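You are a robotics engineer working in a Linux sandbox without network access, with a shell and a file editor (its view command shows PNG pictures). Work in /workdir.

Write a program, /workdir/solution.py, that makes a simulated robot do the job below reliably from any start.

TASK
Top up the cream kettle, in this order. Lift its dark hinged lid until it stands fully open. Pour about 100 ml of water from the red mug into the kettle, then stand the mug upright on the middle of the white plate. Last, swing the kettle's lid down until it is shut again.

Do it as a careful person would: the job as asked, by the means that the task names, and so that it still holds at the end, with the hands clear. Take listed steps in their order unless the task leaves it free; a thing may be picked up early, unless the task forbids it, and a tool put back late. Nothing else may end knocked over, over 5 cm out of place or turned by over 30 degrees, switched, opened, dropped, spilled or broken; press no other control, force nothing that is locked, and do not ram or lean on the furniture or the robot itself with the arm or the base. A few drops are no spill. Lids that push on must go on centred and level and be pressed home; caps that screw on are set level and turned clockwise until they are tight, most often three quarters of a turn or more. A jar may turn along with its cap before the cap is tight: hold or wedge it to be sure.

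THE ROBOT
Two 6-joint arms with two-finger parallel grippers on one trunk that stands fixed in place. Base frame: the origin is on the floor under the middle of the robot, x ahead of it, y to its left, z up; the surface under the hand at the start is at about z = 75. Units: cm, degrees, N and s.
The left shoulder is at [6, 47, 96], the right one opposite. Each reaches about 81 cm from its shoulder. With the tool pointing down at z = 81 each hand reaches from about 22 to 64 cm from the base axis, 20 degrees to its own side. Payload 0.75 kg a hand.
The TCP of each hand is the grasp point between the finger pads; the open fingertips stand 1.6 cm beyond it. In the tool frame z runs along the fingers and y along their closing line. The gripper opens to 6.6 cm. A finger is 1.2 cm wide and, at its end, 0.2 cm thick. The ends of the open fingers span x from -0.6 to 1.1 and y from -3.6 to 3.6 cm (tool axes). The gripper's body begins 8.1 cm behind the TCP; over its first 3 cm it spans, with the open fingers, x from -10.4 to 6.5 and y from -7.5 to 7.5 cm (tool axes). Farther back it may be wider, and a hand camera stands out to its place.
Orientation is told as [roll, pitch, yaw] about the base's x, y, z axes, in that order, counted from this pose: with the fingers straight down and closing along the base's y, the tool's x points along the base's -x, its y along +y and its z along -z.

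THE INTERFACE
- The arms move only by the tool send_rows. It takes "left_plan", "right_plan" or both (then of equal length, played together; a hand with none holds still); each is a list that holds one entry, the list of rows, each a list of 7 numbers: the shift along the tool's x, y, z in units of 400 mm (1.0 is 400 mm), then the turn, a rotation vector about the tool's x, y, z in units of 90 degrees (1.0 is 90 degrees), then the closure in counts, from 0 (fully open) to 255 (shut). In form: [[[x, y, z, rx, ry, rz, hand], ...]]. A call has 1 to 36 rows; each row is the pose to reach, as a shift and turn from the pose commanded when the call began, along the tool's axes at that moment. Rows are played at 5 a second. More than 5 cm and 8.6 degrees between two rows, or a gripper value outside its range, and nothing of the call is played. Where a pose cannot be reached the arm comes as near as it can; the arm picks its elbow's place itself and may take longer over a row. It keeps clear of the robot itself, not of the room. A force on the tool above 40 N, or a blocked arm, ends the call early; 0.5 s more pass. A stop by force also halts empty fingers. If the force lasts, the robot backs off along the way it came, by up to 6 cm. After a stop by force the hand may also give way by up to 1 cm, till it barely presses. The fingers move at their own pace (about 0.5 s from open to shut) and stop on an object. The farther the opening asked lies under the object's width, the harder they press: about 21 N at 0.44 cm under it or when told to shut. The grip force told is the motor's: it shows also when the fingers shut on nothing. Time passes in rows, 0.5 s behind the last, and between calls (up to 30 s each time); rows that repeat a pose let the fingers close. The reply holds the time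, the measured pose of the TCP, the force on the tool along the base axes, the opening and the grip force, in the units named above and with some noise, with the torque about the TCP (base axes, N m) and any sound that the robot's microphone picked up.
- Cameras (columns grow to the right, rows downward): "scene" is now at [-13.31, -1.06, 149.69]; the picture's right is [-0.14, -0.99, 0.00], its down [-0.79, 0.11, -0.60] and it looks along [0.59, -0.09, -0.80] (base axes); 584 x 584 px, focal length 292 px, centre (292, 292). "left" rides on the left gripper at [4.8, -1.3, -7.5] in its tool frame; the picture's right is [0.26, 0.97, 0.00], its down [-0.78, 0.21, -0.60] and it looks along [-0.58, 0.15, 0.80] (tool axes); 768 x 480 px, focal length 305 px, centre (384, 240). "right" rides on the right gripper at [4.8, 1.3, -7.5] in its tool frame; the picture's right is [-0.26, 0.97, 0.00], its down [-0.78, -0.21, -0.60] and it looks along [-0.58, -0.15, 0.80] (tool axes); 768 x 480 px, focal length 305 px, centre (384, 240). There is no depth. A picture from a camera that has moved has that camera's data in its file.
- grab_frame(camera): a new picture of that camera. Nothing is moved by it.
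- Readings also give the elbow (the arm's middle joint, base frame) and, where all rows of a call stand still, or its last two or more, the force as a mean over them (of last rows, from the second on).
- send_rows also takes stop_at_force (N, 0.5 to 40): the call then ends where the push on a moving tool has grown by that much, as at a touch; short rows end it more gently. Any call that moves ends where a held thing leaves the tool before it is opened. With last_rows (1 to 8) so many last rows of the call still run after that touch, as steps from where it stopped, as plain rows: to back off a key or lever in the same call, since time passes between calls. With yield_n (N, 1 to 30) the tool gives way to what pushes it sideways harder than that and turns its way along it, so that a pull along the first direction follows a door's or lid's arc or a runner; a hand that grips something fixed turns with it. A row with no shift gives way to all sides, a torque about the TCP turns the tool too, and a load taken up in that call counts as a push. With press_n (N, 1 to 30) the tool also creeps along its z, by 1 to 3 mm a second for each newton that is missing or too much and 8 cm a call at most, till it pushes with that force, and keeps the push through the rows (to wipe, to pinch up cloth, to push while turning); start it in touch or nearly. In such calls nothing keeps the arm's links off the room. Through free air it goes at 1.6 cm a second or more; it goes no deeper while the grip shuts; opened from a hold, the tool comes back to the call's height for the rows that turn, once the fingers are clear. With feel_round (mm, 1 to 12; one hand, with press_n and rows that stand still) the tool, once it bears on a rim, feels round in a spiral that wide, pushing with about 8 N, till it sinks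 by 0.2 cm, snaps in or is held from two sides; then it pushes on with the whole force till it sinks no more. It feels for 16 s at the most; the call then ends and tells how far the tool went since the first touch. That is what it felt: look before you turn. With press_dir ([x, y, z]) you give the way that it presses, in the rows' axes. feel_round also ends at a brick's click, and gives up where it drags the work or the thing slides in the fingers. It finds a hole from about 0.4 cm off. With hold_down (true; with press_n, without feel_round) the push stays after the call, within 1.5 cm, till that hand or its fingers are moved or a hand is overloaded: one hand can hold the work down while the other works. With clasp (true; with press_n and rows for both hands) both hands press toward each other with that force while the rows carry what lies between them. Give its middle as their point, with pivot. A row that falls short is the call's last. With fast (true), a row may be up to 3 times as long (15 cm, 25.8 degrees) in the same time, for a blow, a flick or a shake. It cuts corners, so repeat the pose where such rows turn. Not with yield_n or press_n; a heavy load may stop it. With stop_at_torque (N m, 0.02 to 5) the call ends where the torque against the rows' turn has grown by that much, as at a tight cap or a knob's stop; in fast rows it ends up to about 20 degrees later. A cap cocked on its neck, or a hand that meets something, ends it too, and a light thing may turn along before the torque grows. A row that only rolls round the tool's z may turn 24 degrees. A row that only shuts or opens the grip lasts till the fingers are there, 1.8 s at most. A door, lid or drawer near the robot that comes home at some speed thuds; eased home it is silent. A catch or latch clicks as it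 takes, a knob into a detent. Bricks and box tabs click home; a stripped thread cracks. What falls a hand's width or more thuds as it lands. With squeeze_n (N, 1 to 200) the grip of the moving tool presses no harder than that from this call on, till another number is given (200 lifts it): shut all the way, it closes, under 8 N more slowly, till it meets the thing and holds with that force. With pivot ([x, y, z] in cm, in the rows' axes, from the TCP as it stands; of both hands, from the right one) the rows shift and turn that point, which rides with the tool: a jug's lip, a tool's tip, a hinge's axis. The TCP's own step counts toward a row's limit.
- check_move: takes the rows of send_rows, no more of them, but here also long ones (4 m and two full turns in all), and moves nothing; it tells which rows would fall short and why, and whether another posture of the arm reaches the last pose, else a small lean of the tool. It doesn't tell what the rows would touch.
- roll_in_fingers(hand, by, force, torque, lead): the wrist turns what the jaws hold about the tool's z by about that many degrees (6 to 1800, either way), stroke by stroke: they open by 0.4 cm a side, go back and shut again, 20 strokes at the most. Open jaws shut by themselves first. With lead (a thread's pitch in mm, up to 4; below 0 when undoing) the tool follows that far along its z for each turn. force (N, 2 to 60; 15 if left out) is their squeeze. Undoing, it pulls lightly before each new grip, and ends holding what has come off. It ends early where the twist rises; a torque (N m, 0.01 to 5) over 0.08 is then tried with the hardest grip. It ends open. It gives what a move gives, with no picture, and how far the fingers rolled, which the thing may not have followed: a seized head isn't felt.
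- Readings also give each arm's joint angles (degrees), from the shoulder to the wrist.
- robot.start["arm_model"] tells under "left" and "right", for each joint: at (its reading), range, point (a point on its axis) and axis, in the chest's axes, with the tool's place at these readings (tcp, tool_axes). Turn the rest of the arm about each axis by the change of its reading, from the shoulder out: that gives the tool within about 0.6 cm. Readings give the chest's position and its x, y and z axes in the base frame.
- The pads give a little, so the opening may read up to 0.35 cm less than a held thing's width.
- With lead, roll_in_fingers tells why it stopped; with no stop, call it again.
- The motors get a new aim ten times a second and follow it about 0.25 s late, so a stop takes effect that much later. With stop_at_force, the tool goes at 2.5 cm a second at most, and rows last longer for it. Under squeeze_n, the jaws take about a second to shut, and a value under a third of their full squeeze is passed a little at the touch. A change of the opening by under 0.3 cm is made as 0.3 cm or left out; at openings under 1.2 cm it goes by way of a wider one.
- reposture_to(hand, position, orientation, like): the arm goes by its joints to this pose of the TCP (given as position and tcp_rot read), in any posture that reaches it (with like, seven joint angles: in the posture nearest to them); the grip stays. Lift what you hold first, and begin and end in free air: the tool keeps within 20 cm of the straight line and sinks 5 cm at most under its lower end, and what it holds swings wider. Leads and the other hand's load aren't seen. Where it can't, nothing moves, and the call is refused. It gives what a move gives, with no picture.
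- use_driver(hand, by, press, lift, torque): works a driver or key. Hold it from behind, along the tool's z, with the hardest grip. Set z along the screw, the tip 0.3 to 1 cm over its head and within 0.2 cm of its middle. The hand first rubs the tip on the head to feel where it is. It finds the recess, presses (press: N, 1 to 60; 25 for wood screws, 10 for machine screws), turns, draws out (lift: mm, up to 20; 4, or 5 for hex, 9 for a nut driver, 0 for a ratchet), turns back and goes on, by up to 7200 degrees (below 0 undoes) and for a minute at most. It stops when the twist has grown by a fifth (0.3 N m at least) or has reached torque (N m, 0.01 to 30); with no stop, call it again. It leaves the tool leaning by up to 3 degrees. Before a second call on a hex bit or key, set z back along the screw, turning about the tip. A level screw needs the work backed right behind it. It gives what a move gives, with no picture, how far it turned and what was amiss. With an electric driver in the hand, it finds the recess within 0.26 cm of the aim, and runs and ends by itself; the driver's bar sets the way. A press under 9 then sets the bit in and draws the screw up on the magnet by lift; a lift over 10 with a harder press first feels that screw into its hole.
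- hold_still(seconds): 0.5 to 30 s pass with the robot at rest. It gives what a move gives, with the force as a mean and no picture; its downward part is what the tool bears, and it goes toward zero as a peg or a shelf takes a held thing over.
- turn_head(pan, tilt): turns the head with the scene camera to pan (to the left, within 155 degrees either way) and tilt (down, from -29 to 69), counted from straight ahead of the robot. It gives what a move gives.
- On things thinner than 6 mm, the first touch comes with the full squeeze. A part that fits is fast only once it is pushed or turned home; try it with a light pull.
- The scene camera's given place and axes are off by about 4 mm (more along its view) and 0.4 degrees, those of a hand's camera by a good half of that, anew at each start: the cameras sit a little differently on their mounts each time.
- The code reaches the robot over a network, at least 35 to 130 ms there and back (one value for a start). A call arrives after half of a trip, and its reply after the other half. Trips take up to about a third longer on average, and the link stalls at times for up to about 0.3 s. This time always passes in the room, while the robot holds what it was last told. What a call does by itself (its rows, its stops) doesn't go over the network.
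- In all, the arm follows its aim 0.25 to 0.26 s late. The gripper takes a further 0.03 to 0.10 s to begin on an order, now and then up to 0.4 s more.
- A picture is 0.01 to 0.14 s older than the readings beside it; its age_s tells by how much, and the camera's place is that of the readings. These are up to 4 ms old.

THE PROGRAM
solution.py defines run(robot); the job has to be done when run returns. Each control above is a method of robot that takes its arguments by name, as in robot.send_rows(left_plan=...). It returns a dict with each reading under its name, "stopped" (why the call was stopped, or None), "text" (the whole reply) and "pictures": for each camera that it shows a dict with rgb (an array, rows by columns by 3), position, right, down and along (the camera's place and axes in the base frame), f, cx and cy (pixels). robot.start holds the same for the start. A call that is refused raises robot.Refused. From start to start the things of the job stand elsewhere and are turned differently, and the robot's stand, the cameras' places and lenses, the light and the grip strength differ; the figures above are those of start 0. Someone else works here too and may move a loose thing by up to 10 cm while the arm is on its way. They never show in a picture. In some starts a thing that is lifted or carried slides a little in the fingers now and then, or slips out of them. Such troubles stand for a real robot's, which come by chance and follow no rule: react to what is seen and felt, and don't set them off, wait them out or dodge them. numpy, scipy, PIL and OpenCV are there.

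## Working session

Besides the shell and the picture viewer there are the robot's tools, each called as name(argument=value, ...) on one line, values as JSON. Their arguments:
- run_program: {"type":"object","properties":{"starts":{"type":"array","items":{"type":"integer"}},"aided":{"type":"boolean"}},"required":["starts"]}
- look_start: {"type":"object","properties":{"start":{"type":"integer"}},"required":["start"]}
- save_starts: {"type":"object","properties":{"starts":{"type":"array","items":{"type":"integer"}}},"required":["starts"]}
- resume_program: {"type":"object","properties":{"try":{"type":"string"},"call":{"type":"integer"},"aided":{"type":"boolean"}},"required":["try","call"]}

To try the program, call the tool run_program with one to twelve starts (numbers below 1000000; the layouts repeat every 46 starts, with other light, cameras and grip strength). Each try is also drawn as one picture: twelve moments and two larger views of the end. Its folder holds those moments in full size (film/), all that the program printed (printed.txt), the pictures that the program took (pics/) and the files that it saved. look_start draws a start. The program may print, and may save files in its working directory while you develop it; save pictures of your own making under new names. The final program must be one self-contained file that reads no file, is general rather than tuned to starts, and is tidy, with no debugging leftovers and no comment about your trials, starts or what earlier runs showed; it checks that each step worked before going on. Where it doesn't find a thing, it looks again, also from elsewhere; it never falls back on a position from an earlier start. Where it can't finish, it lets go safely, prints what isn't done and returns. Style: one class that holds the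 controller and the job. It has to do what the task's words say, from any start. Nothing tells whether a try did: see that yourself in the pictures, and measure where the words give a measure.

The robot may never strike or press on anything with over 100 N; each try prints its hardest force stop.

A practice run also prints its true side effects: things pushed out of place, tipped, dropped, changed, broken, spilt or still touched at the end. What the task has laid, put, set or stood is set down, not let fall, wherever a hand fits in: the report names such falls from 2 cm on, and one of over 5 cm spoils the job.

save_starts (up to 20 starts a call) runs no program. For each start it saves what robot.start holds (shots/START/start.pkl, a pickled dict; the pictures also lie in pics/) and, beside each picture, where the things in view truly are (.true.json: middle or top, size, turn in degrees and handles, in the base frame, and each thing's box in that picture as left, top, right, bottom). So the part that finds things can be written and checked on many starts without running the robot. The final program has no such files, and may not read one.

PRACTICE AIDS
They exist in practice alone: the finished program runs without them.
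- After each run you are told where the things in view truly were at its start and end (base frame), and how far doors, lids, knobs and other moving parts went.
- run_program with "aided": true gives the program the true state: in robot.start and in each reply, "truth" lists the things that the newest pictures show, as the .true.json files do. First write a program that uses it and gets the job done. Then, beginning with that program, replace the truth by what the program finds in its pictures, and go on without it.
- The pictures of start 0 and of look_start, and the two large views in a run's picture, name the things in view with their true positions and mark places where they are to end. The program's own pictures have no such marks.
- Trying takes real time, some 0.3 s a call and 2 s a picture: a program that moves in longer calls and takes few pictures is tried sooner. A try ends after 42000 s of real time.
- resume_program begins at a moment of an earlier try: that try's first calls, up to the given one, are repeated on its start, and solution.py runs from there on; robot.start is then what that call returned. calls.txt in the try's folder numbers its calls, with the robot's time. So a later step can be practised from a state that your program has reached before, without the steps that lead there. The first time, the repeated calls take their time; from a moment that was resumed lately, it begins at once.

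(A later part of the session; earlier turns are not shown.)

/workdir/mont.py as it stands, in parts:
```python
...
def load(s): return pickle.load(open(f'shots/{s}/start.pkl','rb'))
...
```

View /workdir/v/m0.png

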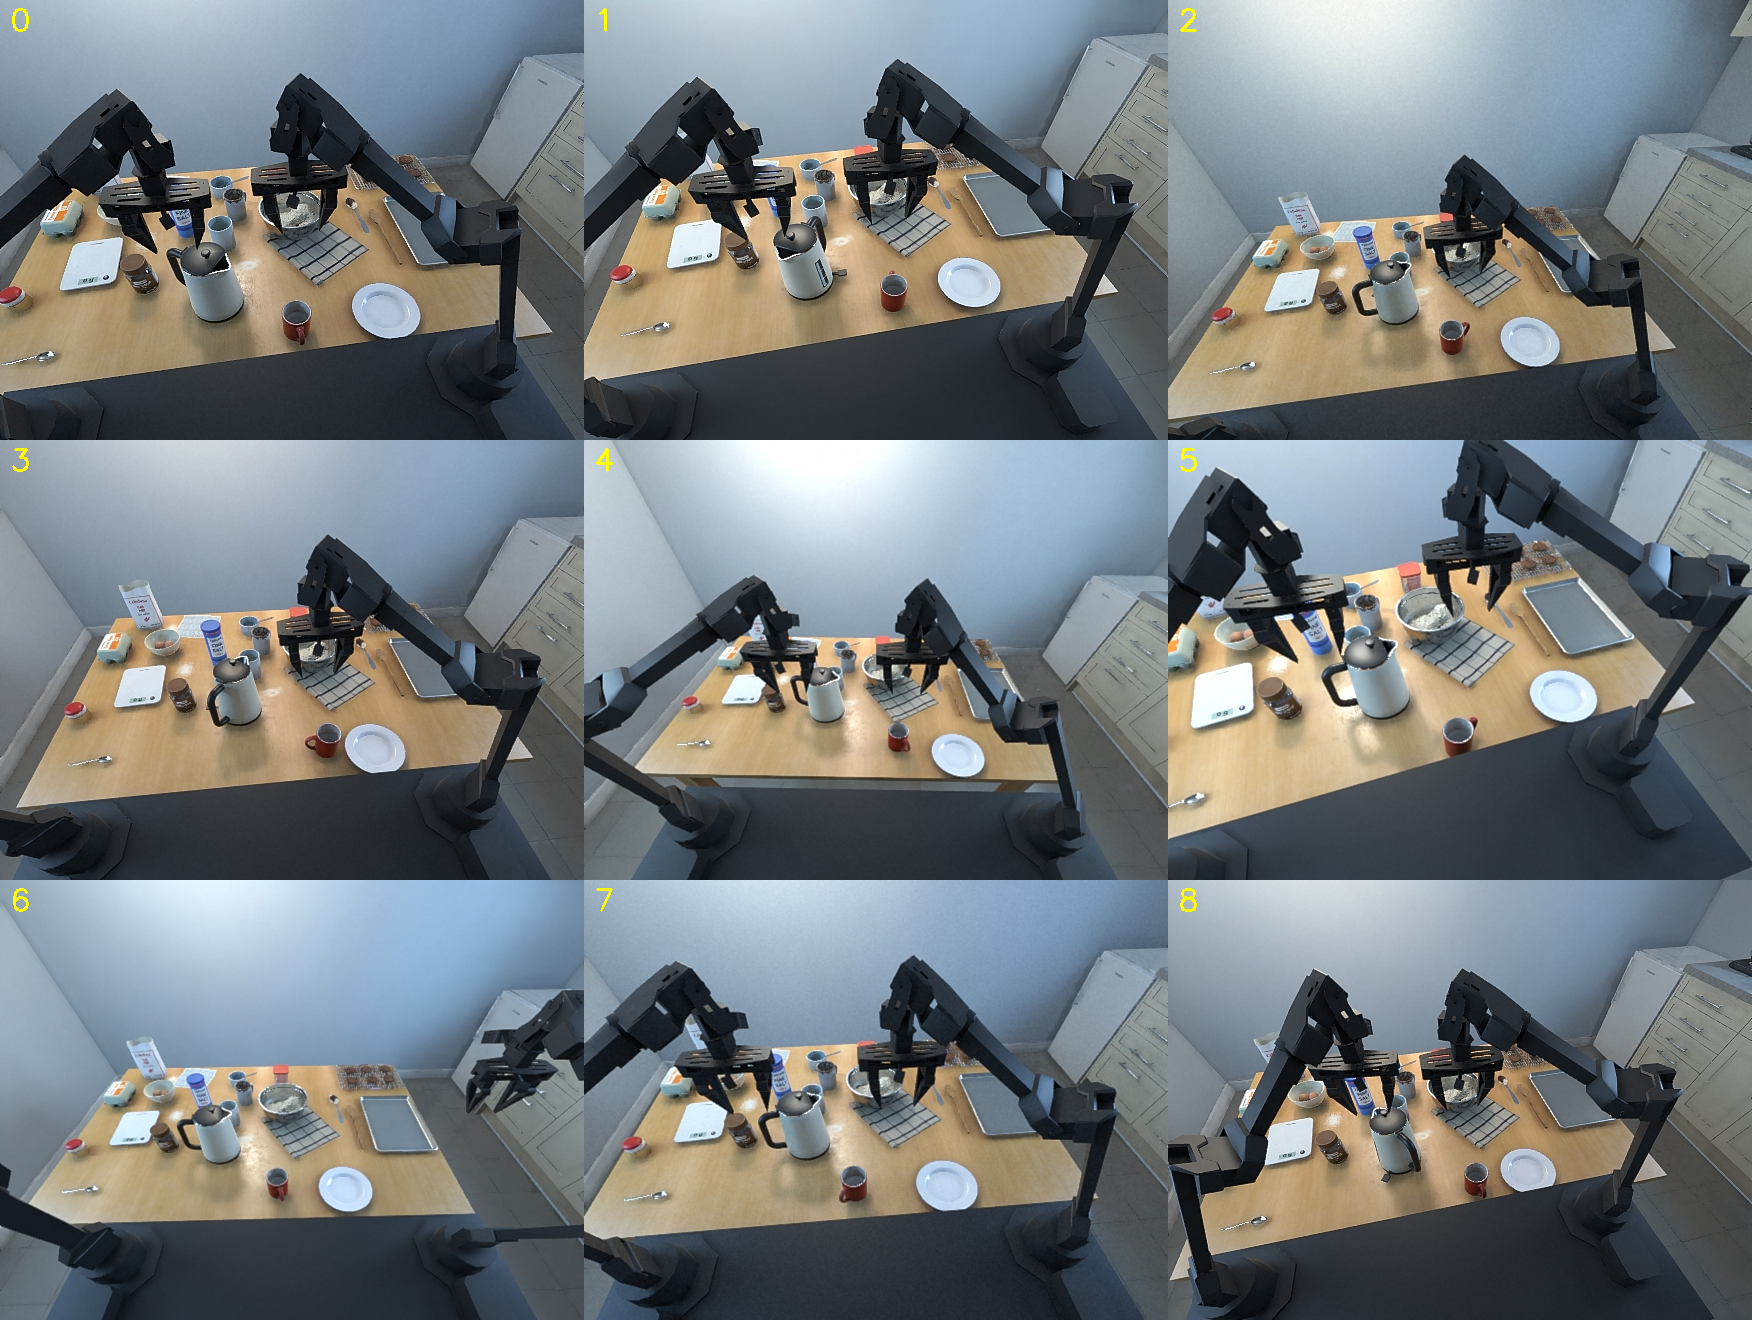

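View /workdir/v/m1.png

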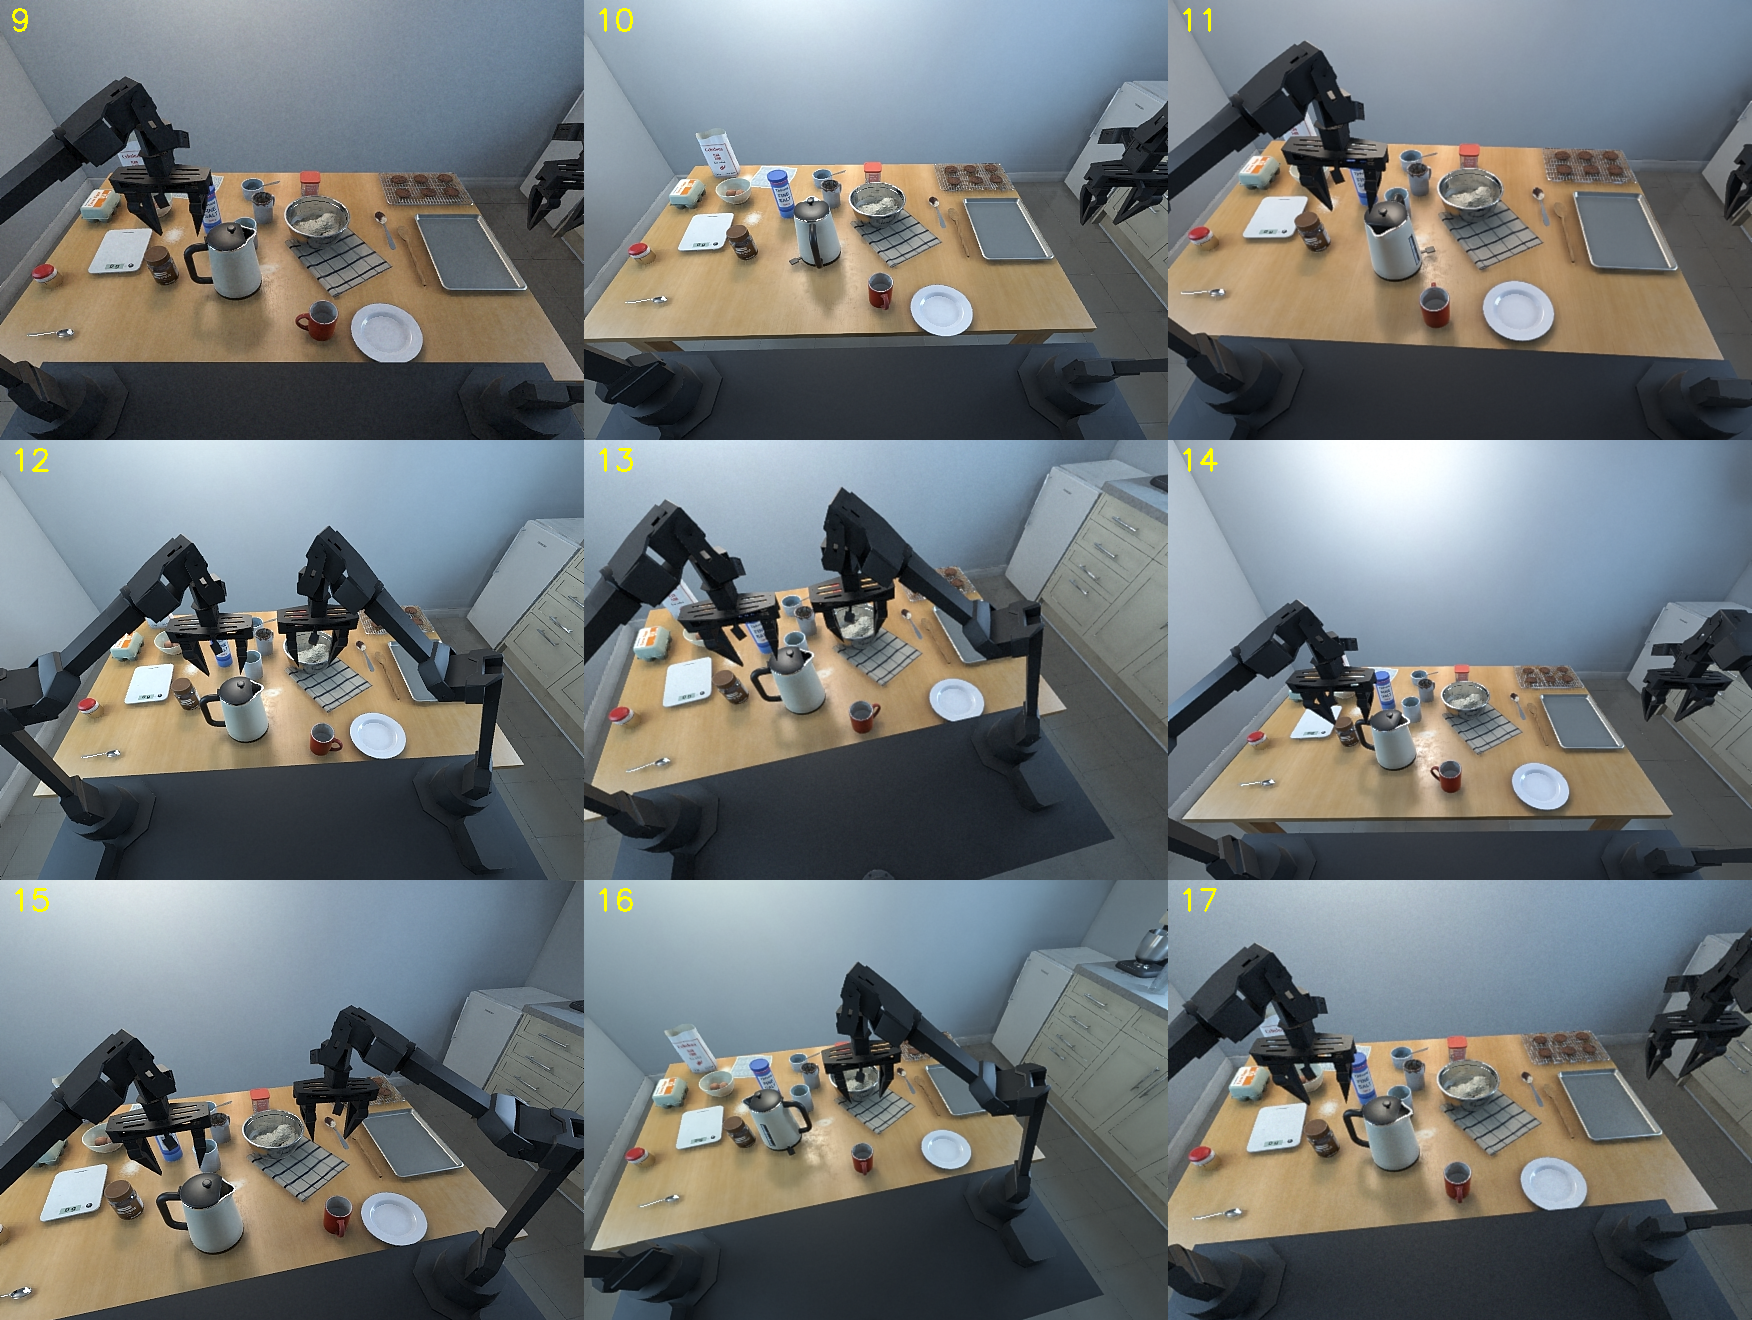

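```bash
mkdir -p /workdir/dev && cd /workdir && cat > dev/base.py <<'E'
import numpy as np, cv2, pickle, json
from scipy.spatial.transform import Rotation as Rot
R0 = np.diag([-1., 1., -1.])
Z = np.array([0., 0., 1.])
def unit(v):
    v = np.asarray(v, float); return v / np.linalg.norm(v)
def rot(axis, deg): return Rot.from_rotvec(unit(axis) * np.radians(deg)).as_matrix()
def rpy2R(a): return Rot.from_euler('xyz', a, degrees=True).as_matrix() @ R0
def R2rpy(R): return Rot.from_matrix(R @ R0).as_euler('xyz', degrees=True)
def frame(z, y):
    z = unit(z); y = np.asarray(y, float); y = unit(y - z * (y @ z))
    return np.column_stack([np.cross(y, z), y, z])
def hdg(d): return np.array([np.cos(np.radians(d)), np.sin(np.radians(d)), 0.])
class Dev:
    def __init__(s, robot):
        s.r = robot; s.last = robot.start; s.grip = {'left': 0, 'right': 0}; s.log = []; s.T = {}
        for h in s.grip:
            if robot.start[h + '_grip_force'] > 5: s.grip[h] = 255
            else: s.grip[h] = float(np.clip(255 * (1 - robot.start[h + '_gripper_width'] / 6.6), 0, 255))
        s.take(robot.start, 'start')
    def take(s, rep, tag):
        if 'left_position' in rep: s.last = rep
        tr = rep.get('truth')
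        if tr:
            th = tr if isinstance(tr, list) else tr.get('things', [])
            for t in th:
                if 'name' in t: s.T[t['name']] = t
        s.log.append((tag, rep)); return rep
    def pose(s, h): return np.array(s.last[h + '_position']), rpy2R(s.last[h + '_tcp_rot'])
    def show(s, h, tag=''):
        l = s.last
        print(tag, 't', l['time_s'], 'p', l[h + '_position'], 'r', l[h + '_tcp_rot'], 'F', l[h + '_force'], 'M', l[h + '_moment'], 'w', l[h + '_gripper_width'], l[h + '_grip_force'], 'q', l[h + '_joint angles'], 'stop', l['stopped'], {k: v for k, v in l.items() if 'sound' in k or 'hear' in k})
    def path(s, h, poses, step=3., ang=7., hold=0, tag='', **kw):
        p0, Q0 = s.pose(h); pts = []; p, R = p0, Q0
        for P, Q in poses:
            P = np.asarray(P, float)
            rv = Rot.from_matrix(R.T @ Q).as_rotvec()
            n = max(1, int(np.ceil(max(np.linalg.norm(P - p) / step, np.degrees(np.linalg.norm(rv)) / ang))))
            for i in range(1, n + 1): pts.append((p + (P - p) * i / n, R @ Rot.from_rotvec(rv * i / n).as_matrix()))
            p, R = P, Q
        pts += [pts[-1]] * hold
        while pts:
            ch, pts = pts[:36], pts[36:]
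            rows = [[*(Q0.T @ (P - p0) / 40), *(Rot.from_matrix(Q0.T @ Q).as_rotvec() / (np.pi / 2)), s.grip[h]] for P, Q in ch]
            rep = s.take(s.r.send_rows(**{h + '_plan': [[list(map(float, r)) for r in rows]]}, **kw), tag)
            p0, Q0 = ch[-1]
            if rep['stopped']: break
        s.show(h, tag); return rep
    def go(s, h, P, Q=None, **kw): return s.path(h, [(P, s.pose(h)[1] if Q is None else Q)], **kw)
    def setgrip(s, h, g, n=4, **kw):
        s.grip[h] = g; rep = s.take(s.r.send_rows(**{h + '_plan': [[[0, 0, 0, 0, 0, 0, g]] * n]}, **kw), 'grip'); s.show(h, 'grip'); return rep
    def pic(s, c, tag=''): return s.take(s.r.grab_frame(camera=c), 'pic ' + tag)['pictures'][c]
    def save(s): pickle.dump(s.log, open('log.pkl', 'wb'))
E
cat > dev/e1.py <<'E'
def run(robot):
    d = Dev(robot)
    try:
        print(robot.start.get('truth'))
        print([a for a in dir(robot) if not a.startswith('_')])
        m = np.array(d.T['mug']['centre']); kn = np.array(d.T['kettle lid']['handles'][0])
        rep = d.go('right', [m[0] + 2, m[1], 98], R0)
        print(rep['text']); print(list(rep.keys()), list(rep['pictures']))
        rep = d.take(robot.grab_frame(camera='right'), 'pic'); print(rep['text'], list(rep.keys()))
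        d.go('right', [m[0] + 2, m[1], 90], R0); d.pic('right')
        ax = np.array(d.T['kettle lid']['axis'])
        R = frame(-Z, ax)
        d.go('left', kn + [0, 0, 10], R0); d.pic('left')
        d.go('left', kn + [0, 0, 5], R0); d.pic('left')
        d.go('left', kn + [0, 0, 5], R); d.pic('left')
        R = frame(-Z, hdg(57))
        d.go('left', kn + [0, 0, 5], R); d.pic('left')
        a = hdg(-33)
        R = frame(a * 0.2 - Z, hdg(57))
        d.go('left', kn - a * 12 + [0, 0, 5], R); d.pic('left')
        R = frame(a * 1 - Z, hdg(57))
        d.go('left', kn - a * 14 + [0, 0, -3], R); d.pic('left')
        d.pic('scene')
        print(robot.check_move(left_plan=[[[0, 0, 0.2, 0, 0, 0, 0], [0, 0, 1.5, 0, 0, 0, 0]]]))
    finally:
        d.save()
E
cat dev/base.py dev/e1.py > solution.py
```

```text
(no output)
```

run_program(starts=[0], aided=true)

```text
start 0: the program ran to its end; ended at 15 s after 18 calls; force stops 0; side effects: none; picture: runs/003_start0/film.png
truly, at the start (base frame, cm): kettle lid middle [41.9, 14.1, 94.9], turned to -0.0 degrees (shut 0.0, open 82.0); mug middle [26.6, -8.6, 79.7], turned -177.0 degrees; kettle middle [43.5, 16.4, 84.8], turned 57.0 degrees; side plate middle [30.5, -35.9, 76.1], turned 103.0 degrees
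truly, at the end (base frame, cm): kettle lid middle [41.9, 14.1, 94.9], turned to -0.0 degrees (shut 0.0, open 82.0); mug middle [26.6, -8.6, 79.7], turned -177.0 degrees; kettle middle [43.5, 16.4, 84.8], turned 57.0 degrees; side plate middle [30.5, -35.9, 76.1], turned 103.0 degrees; lid middle [52.0, 37.0, 85.3], turned -80.0 degrees; choc spread jar middle [52.0, 37.0, 80.5], turned -80.0 degrees; checked tea towel middle [62.9, -20.7, 75.2], its own corners [[57.0, -39.5, 75.1], [56.9, -39.4, 75.3], [82.4, -23.5, 75.3], [82.5, -23.6, 75.1]], 51% lying open; mug middle [68.9, 11.3, 79.8], turned -20.0 degrees
truly, parts that move: kettle lid turns from 0 (shut) to 82 (open) degrees: -0 at the start, -0 to -0 on the way, -0 at the end; kettle switch turns from 0 (shut) to 14 (open) degrees: -0 at the start, -0 to -0 on the way, -0 at the end; kitchen scale tare button slides from 0 (shut) to 2 (open) mm: -0 at the start, -0 to -0 on the way, -0 at the end
 w 6.59 0.1 q [44.2, 29.9, 0.0, 57.1, 0.0, 94.5, 44.0] stop None {}
 t 8.4 p [41.3, 12.85, 102.14] r [0.0, -0.1, 57.0] F [5.4, -4.8, -4.0] M [-0.23, -0.3, 0.01] w 6.59 0.0 q [44.1, 27.6, 0.0, 58.0, -0.1, 94.4, 101.1] stop None {}
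 t 11.6 p [40.99, 12.74, 102.25] r [0.1, -0.2, -32.2] F [4.1, -3.9, -3.9] M [-0.18, -0.34, 0.05] w 6.59 0.2 q [44.4, 27.2, 0.0, 58.5, -0.1, 94.2, 12.1] stop None {}
 t 13.0 p [31.32, 19.19, 102.98] r [-0.2, -11.8, -33.3] F [9.9, -10.4, 4.1] M [0.18, 0.33, 0.01] w 6.59 0.1 q [49.3, -3.9, 0.0, 101.2, -3.3, 71.3, 16.7] stop None {}
 t 14.8 p [29.38, 20.61, 94.3] r [0.0, -45.7, -32.7] F [7.7, -10.2, -1.3] M [0.19, -0.03, 0.25] w 6.59 0.1 q [58.6, -14.9, 0.0, 142.4, -62.4, 20.6, 79.6] stop None {}
{'stopped': None, 'text': 'left hand would fall short: row 2 (row 2: joint 2 at its end (1 is at the shoulder); short by 17.4 cm and 0.0 degrees; no clear posture reaches the last pose from here)', 'left hand would fall short': 'row 2 (row 2: joint 2 at its end (1 is at the shoulder); short by 17.4 cm and 0.0 degrees; no clear posture reaches the last pose from here)', 'truth': [{'name': 'kettle lid', 'centre': [41.9, 14.1, 94.9], 'handles': [[41.1, 12.7, 97.2]], 'moves': 'turns', 'axis': [-0.84, 0.54, 0.0], 'pivot': [45.1, 19.0, 94.9], 'now': -0.0, 'shut_open': [0.0, 82.0]}, {'name': 'mug', 'centre': [26.6, -8.6, 79.7], 'size': [11.6, 7.8, 9.5], 'yaw': -177.0, 'tilt': 0, 'foot_top_z': [75.0, 84.5], 'handles': [[21.3, -8.9, 80.5]]}, {'name': 'kettle', 'centre': [43.5, 16.4, 84.8], 'size': [21.9, 15.6, 19.6], 'yaw': 57.0, 'tilt': 0, 'foot_top_z': [75.0, 94.6], 'handles': [[48.5, 24.3, 86.3]]}, {'name': 'side plate', 'centre': [30.5, -35.9, 76.1], 'size': [20.0, 20.0, 2.2], 'yaw': 103.0, 'tilt': 0, 'foot_top_z': [75.0, 77.2]}, {'name': 'lid', 'centre': [52.0, 37.0, 85.3], 'size': [7.4, 7.3, 2.0], 'yaw': -80.0, 'tilt': 0, 'foot_top_z': [84.3, 86.3]}, {'name': 'choc spread jar', 'centre': [52.0, 37.0, 80.5], 'size': [7.8, 7.8, 11.0], 'yaw': -80.0, 'tilt': 0, 'foot_top_z': [75.0, 86.0]},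 {'name': 'checked tea towel', 'centre': [62.9, -20.7, 75.2], 'corners': [[82.5, -23.6, 75.1], [68.8, -2.0, 75.6], [43.4, -17.7, 75.6], [57.0, -39.5, 75.1]], 'top_z': 76.2, 'own_corners': [[57.0, -39.5, 75.1], [56.9, -39.4, 75.3], [82.4, -23.5, 75.3], [82.5, -23.6, 75.1]], 'lies_open': 0.51}, {'name': 'mug', 'centre': [68.9, 11.3, 79.8], 'size': [11.0, 8.4, 9.7], 'yaw': -20.0, 'tilt': 0, 'foot_top_z': [75.0, 84.7], 'handles': [[73.8, 9.5, 80.7]]}], 'pictures': {}}
```

```bash
cd /workdir; ls -R runs/003_start0 | tr '\n' ' '; cut -c1-400 runs/003_start0/printed.txt | head -50; cat runs/003_start0/calls.txt | cut -c1-200
```

```text
runs/003_start0: calls.txt film film.png log.pkl pics printed.txt solution.py  runs/003_start0/film: 00_0s.png 01_0s.png 02_6s.png 03_6s.png 04_6s.png 05_12s.png 06_12s.png 07_15s.png 08_15s.png 09_15s.png 10_15s.png 11_15s.png  runs/003_start0/pics: 000_left.json 000_left.png 000_right.json 000_right.png 000_scene.json 000_scene.png 002_right.json 002_right.png 004_right.json 004_right.png 006_left.json 006_left.png 009_left.json 009_left.png 011_left.json 011_left.png 014_left.json 014_left.png 016_left.json 016_left.png 018_left.json 018_left.png 019_scene.json 019_scene.png [{'name': 'kettle lid', 'centre': [41.9, 14.1, 94.9], 'handles': [[41.1, 12.7, 97.2]], 'moves': 'turns', 'axis': [-0.84, 0.54, 0.0], 'pivot': [45.1, 19.0, 94.9], 'now': -0.0, 'shut_open': [0.0, 82.0]}, {'name': 'mug', 'centre': [26.6, -8.6, 79.7], 'size': [11.6, 7.8, 9.5], 'yaw': -177.0, 'tilt': 0, 'foot_top_z': [75.0, 84.5], 'handles': [[21.3, -8.9, 80.5]]}, {'name': 'kettle', 'centre': [43.5, 16
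['Refused', 'start']
 t 1.9 p [28.81, -8.29, 97.59] r [-0.6, 0.5, 0.0] F [8.7, 15.1, 3.7] M [-0.32, 0.26, 0.01] w 6.59 0.0 q [59.4, 19.4, 0.0, 79.7, 0.2, 81.7, 59.3] stop None {}
time_s: 1.9
left_position: [25.9, 13.03, 115.15]
left_tcp_rot: [0.4, 0.5, -0.2]
left_force: [-0.8, 0.0, -0.5]
left_moment: [0.08, -0.09, 0.06]
left_gripper_width: 6.59
left_grip_force: 0.1
left_joint angles: [59.5, 11.0, 0.0, 57.8, 0.3, 111.8, 59.4]
left_elbow: [11.9, 37.0, 124.3]
right_position: [28.81, -8.29, 97.59]
right_tcp_rot: [-0.6, 0.5, 0.0]
right_force: [8.7, 15.1, 3.7]
right_moment: [-0.32, 0.26, 0.01]
right_gripper_width: 6.59
right_grip_force: 0.0
right_joint angles: [59.4, 19.4, 0.0, 79.7, 0.2, 81.7, 59.3]
right_elbow: [13.9, -33.59, 122.29]
right joints allow a turn about the tool's z of: [110.0, -230.0]
chest position: [0.01, -0.0, 96.01]
chest axes: [[1.0, 0.0, 0.0], [0.0, 1.0, 0.0], [0.0, 0.0, 1.0]]
head pan, tilt: [-8.2, 53.3]
['stopped', 'text', 'time_s', 'left_position', 'left_tcp_rot', 'left_force', 'left_moment', 'left_gripper_width', 'left_grip_force', 'left_joint angles', 'left_elbow', 'right_position', 'right_tcp_rot', 'right_force', 'right_moment', 'right_gripper_width', 'right_grip_force', 'right_joint angles', 'right_elbow', "right joints allow a turn about the tool's z of", 'chest position', 'chest axes', 'he
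taken ['stopped', 'text', 'taken', 'truth', 'pictures']
 t 3.1 p [28.62, -8.56, 91.27] r [1.5, -0.8, -0.1] F [1.0, 1.8, 6.9] M [-0.3, 0.23, 0.01] w 6.59 0.1 q [59.5, 20.4, 0.0, 90.7, 0.1, 67.2, 59.5] stop None {}
 t 5.0 p [40.73, 12.72, 107.37] r [0.0, 0.4, 0.2] F [-15.6, 15.5, -9.3] M [0.25, 0.15, 0.09] w 6.59 0.2 q [44.5, 29.7, 0.0, 44.3, 0.3, 106.3, 44.8] stop None {}
 t 6.0 p [41.53, 12.46, 100.67] r [1.0, 1.1, -0.2] F [19.9, -19.2, 5.2] M [0.12, 0.3, 0.04] w 6.59 0.1 q [44.2, 29.9, 0.0, 57.1, 0.0, 94.5, 44.0] stop None {}
 t 8.4 p [41.3, 12.85, 102.14] r [0.0, -0.1, 57.0] F [5.4, -4.8, -4.0] M [-0.23, -0.3, 0.01] w 6.59 0.0 q [44.1, 27.6, 0.0, 58.0, -0.1, 94.4, 101.1] stop None {}
 t 11.6 p [40.99, 12.74, 102.25] r [0.1, -0.2, -32.2] F [4.1, -3.9, -3.9] M [-0.18, -0.34, 0.05] w 6.59 0.2 q [44.4, 27.2, 0.0, 58.5, -0.1, 94.2, 12.1] stop None {}
 t 13.0 p [31.32, 19.19, 102.98] r [-0.2, -11.8, -33.3] F [9.9, -10.4, 4.1] M [0.18, 0.33, 0.01] w 6.59 0.1 q [49.3, -3.9, 0.0, 101.2, -3.3, 71.3, 16.7] stop None {}
 t 14.8 p [29.38, 20.61, 94.3] r [0.0, -45.7, -32.7] F [7.7, -10.2, -1.3] M [0.19, -0.03, 0.25] w 6.59 0.1 q [58.6, -14.9, 0.0, 142.4, -62.4, 20.6, 79.6] stop None {}
{'stopped': None, 'text': 'left hand would fall short: row 2 (row 2: joint 2 at its end (1 is at the shoulder); short by 17.4 cm and 0.0 degrees; no clear posture reaches the last pose from here)', 'left hand would fall short': 'row 2 (row 2: joint 2 at its end (1 is at the shoulder); short by 17.4 cm and 0.0 degrees; no clear posture reaches the last pose from here)', 'truth': [{'name': 'kettle l
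1 1.9 s send_rows
2 1.9 s grab_frame
3 3.1 s send_rows
4 3.2 s grab_frame
5 5.0 s send_rows
6 5.0 s grab_frame
7 6.0 s send_rows
8 6.0 s grab_frame
9 8.4 s send_rows
10 8.4 s grab_frame
11 11.6 s send_rows
12 11.6 s grab_frame
13 13.0 s send_rows
14 13.0 s grab_frame
15 14.8 s send_rows
16 14.8 s grab_frame
17 14.8 s grab_frame
18 14.9 s check_move
```

```bash
cd /workdir && cat > dev/tile.py <<'E'
import sys,cv2,numpy as np
# tile.py out cols scale files...
out,cols,sc=sys.argv[1],int(sys.argv[2]),float(sys.argv[3]); ims=[]
for f in sys.argv[4:]:
    im=cv2.imread(f); im=cv2.resize(im,None,fx=sc,fy=sc,interpolation=cv2.INTER_AREA if sc<1 else cv2.INTER_CUBIC)
    cv2.putText(im,f.split('/')[-1][:-4],(5,18),0,.55,(0,255,255),1); ims.append(im)
H=max(i.shape[0] for i in ims);W=max(i.shape[1] for i in ims)
ims=[np.pad(i,((0,H-i.shape[0]),(0,W-i.shape[1]),(0,0))) for i in ims]
while len(ims)%cols: ims.append(ims[0]*0)
cv2.imwrite(out,np.vstack([np.hstack(ims[i:i+cols]) for i in range(0,len(ims),cols)]))
E
cd runs/003_start0/pics; python3 /workdir/dev/tile.py /workdir/v/a.png 2 1 002_right.png 004_right.png 006_left.png 011_left.png 016_left.png 018_left.png
```

```text
(no output)
```

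View /workdir/v/a.png

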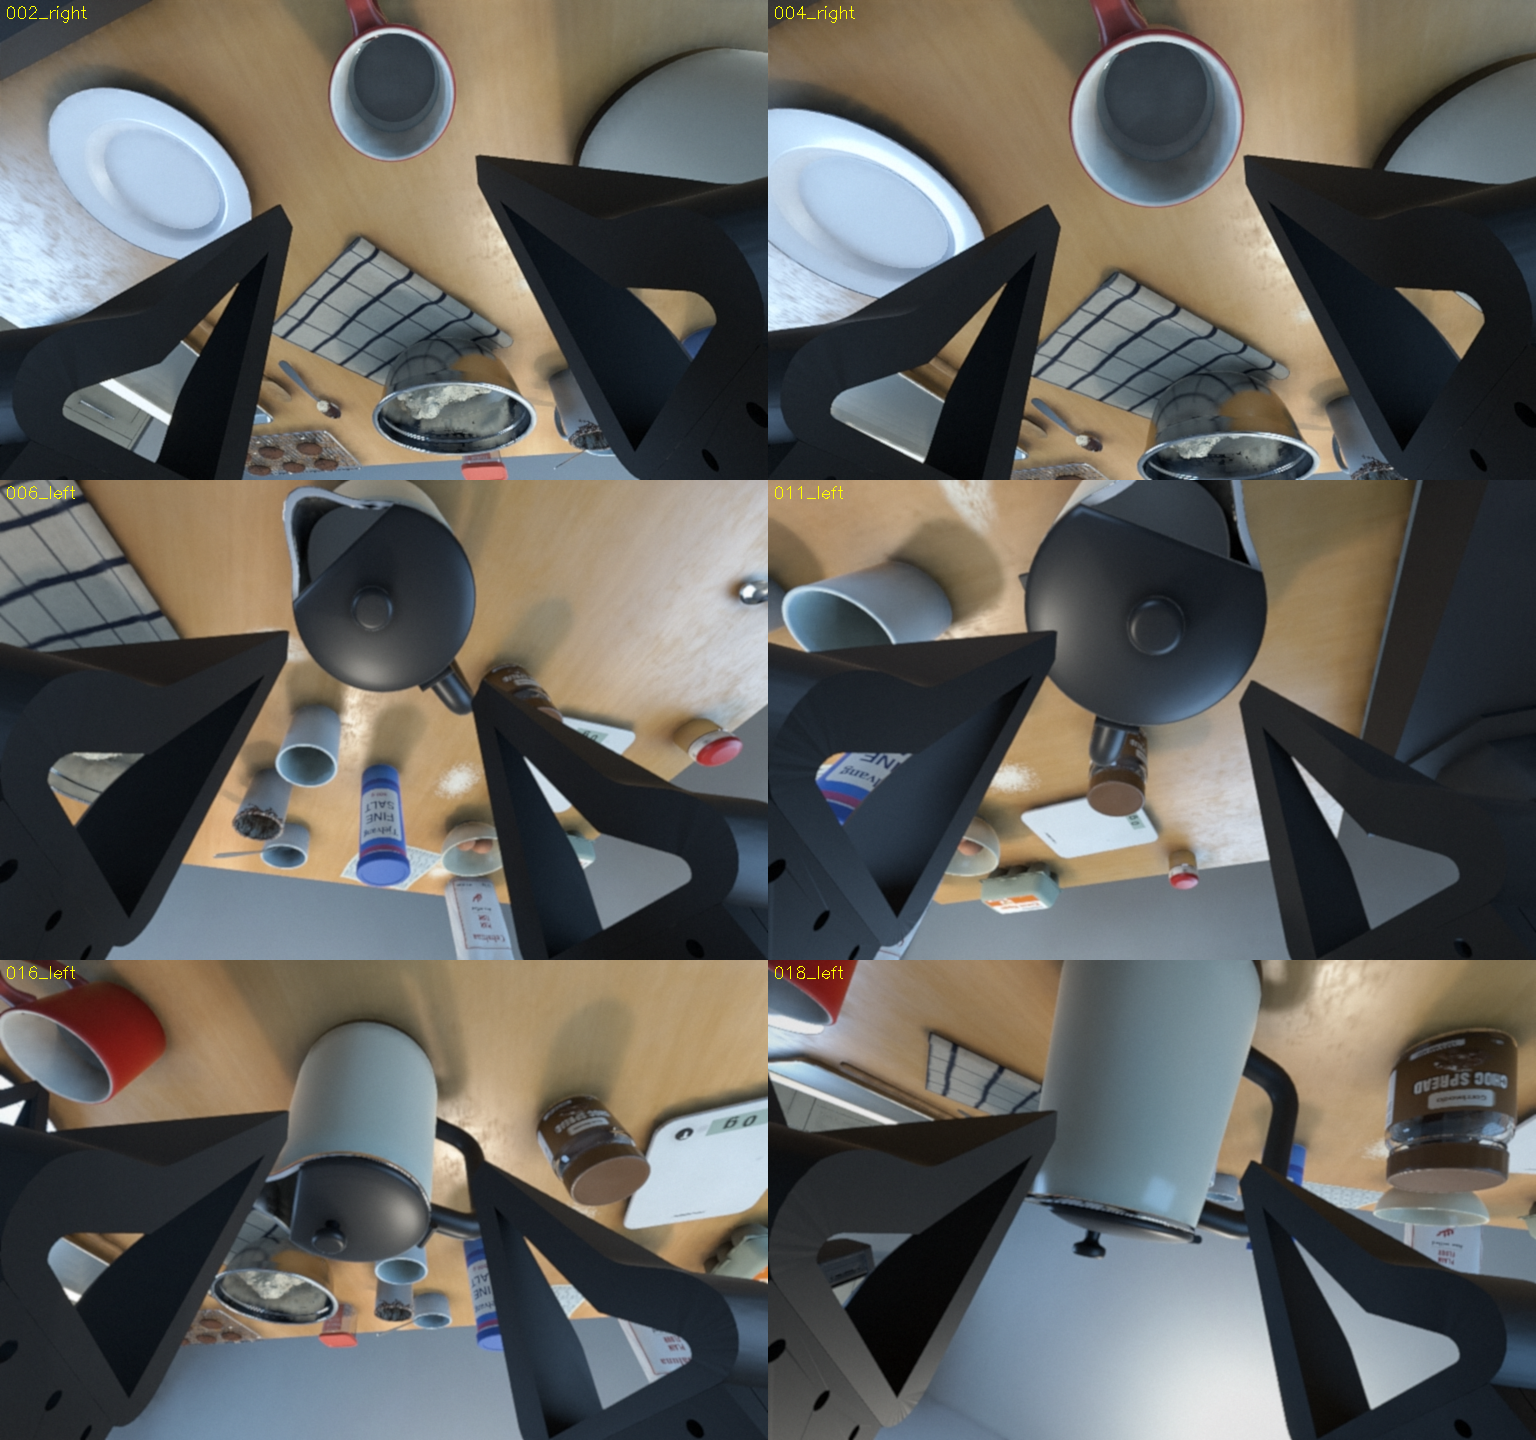

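View /workdir/runs/003_start0/film.png

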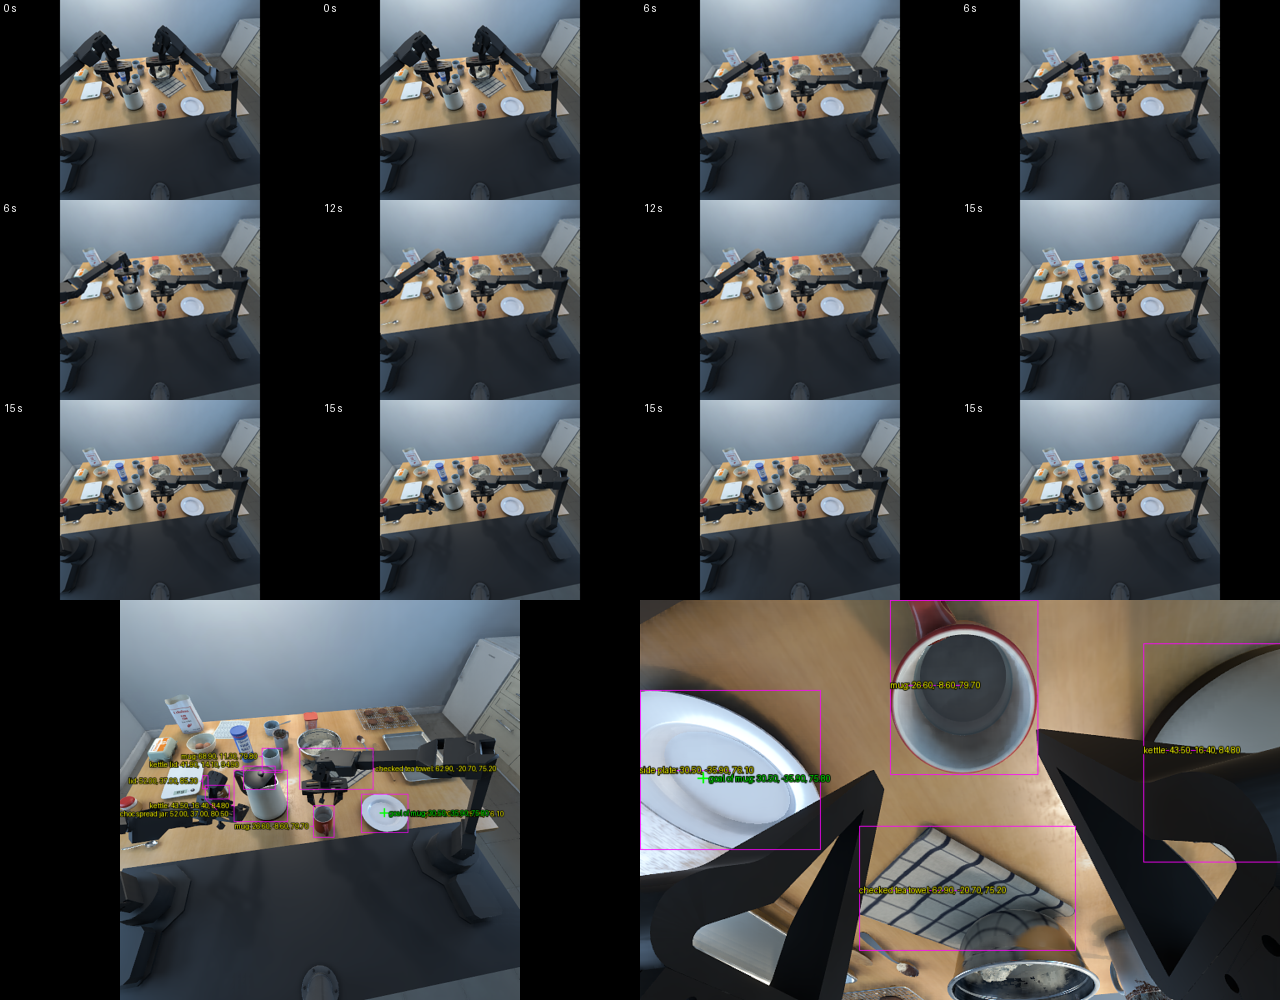

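```bash
cd /workdir && cat > dev/z1.py <<'E'
import pickle,cv2,numpy as np
L=pickle.load(open('runs/003_start0/log.pkl','rb'))
P=[(c,p) for t,r in L[1:] for c,p in r['pictures'].items()]
print([c for c,p in P])
def crop(p,x0,y0,x1,y1,s,g=1):
    im=p['rgb'][y0:y1,x0:x1,::-1].astype(float)
    return cv2.resize((255*(im/255)**g).astype(np.uint8),(s,s),interpolation=cv2.INTER_CUBIC)
a=crop(P[0][1],310,10,480,180,700,.8);b=crop(P[1][1],285,10,495,220,700,.8)
c=crop(P[7][1],250,130,490,370,700,.6);d=crop(P[4][1],240,0,520,280,700,.6)
cv2.imwrite('v/a.png',np.vstack([np.hstack([a,b]),np.hstack([c,d])]))
E
python3 dev/z1.py
```

```text
['right', 'right', 'left', 'left', 'left', 'left', 'left', 'left', 'scene']
```

View /workdir/v/a.png

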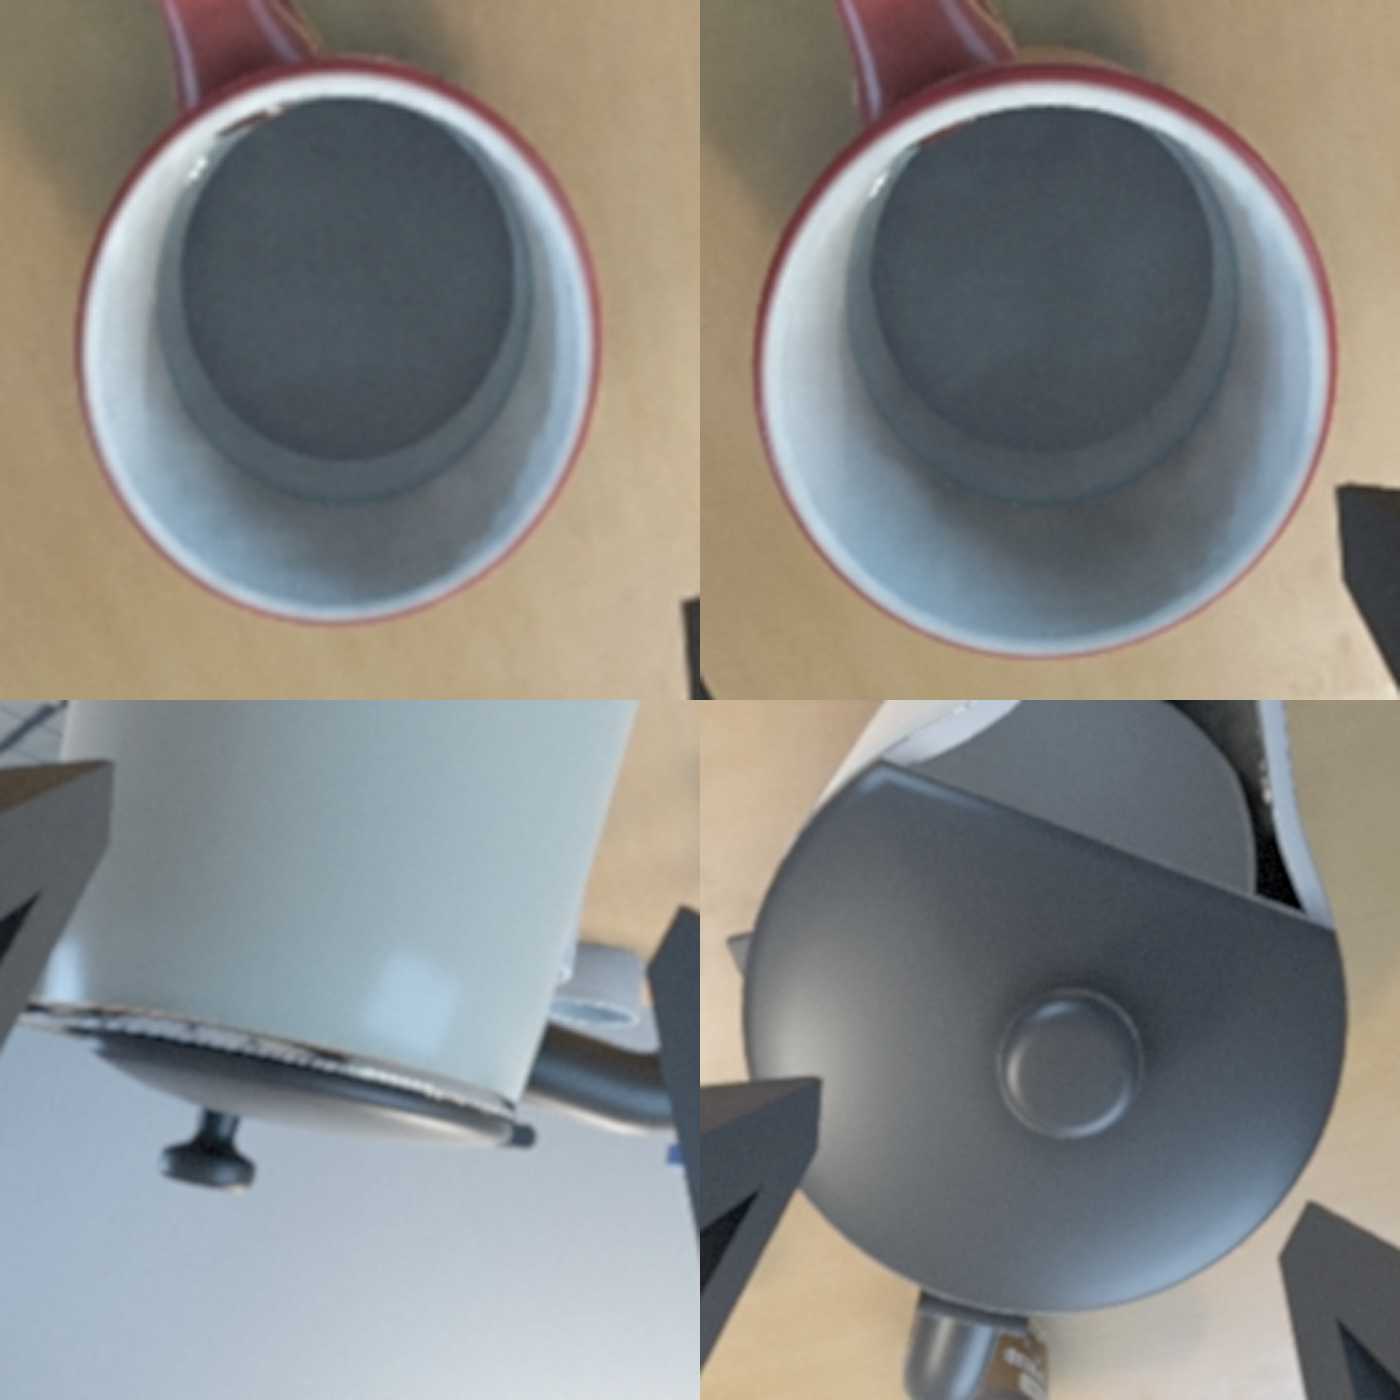

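```bash
cd /workdir && cat > dev/vt.py <<'E'
import pickle,json,cv2,numpy as np
def load(s): return pickle.load(open(f'/workdir/shots/{s}/start.pkl','rb'))
def truth(s):
    T={}
    for c in ['scene','left','right']:
        for t in json.load(open(f'/workdir/shots/{s}/pics/000_{c}.true.json'))['things']: T.setdefault(t['name'],t)
    return T
def proj(p,X):
    D=np.asarray(X,float)-p['position']; z=D@p['along']
    return np.stack([p['cx']+p['f']*(D@p['right'])/z,p['cy']+p['f']*(D@p['down'])/z],-1)
def plan(p,c,half,n,rot=0):
    g=np.linspace(half,-half,n); X,Y=np.meshgrid(g,g,indexing='ij')
    cs,sn=np.cos(np.radians(rot)),np.sin(np.radians(rot))
    uv=proj(p,np.stack([c[0]+cs*X-sn*Y,c[1]+sn*X+cs*Y,np.full_like(X,c[2])],-1)).astype(np.float32)-.5
    return cv2.remap(p['rgb'],uv[...,0],uv[...,1],cv2.INTER_CUBIC)
def grid(ims,cols):
    ims=list(ims)
    while len(ims)%cols: ims.append(ims[0]*0)
    return np.vstack([np.hstack(ims[i:i+cols]) for i in range(0,len(ims),cols)])
def out(im,name='a'): cv2.imwrite(f'/workdir/v/{name}.png',im[:,:,::-1])
def label(im,t):
    im=np.ascontiguousarray(im); cv2.putText(im,str(t),(3,15),0,.5,(255,255,0),1); return im
E
cat > dev/z2.py <<'E'
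from vt import *
ims=[]
for s in range(36):
    d=load(s);T=truth(s);c=T['mug']['centre'][:2]+[84.5]
    for cam in ['right','left']:
        p=d['pictures'][cam]
        if np.linalg.norm(p['position'][:2]-c[:2])<20: ims.append(label(plan(p,c,7,240),s));break
out(grid(ims,6))
E
cd dev; python3 z2.py
```

```text
(no output)
```

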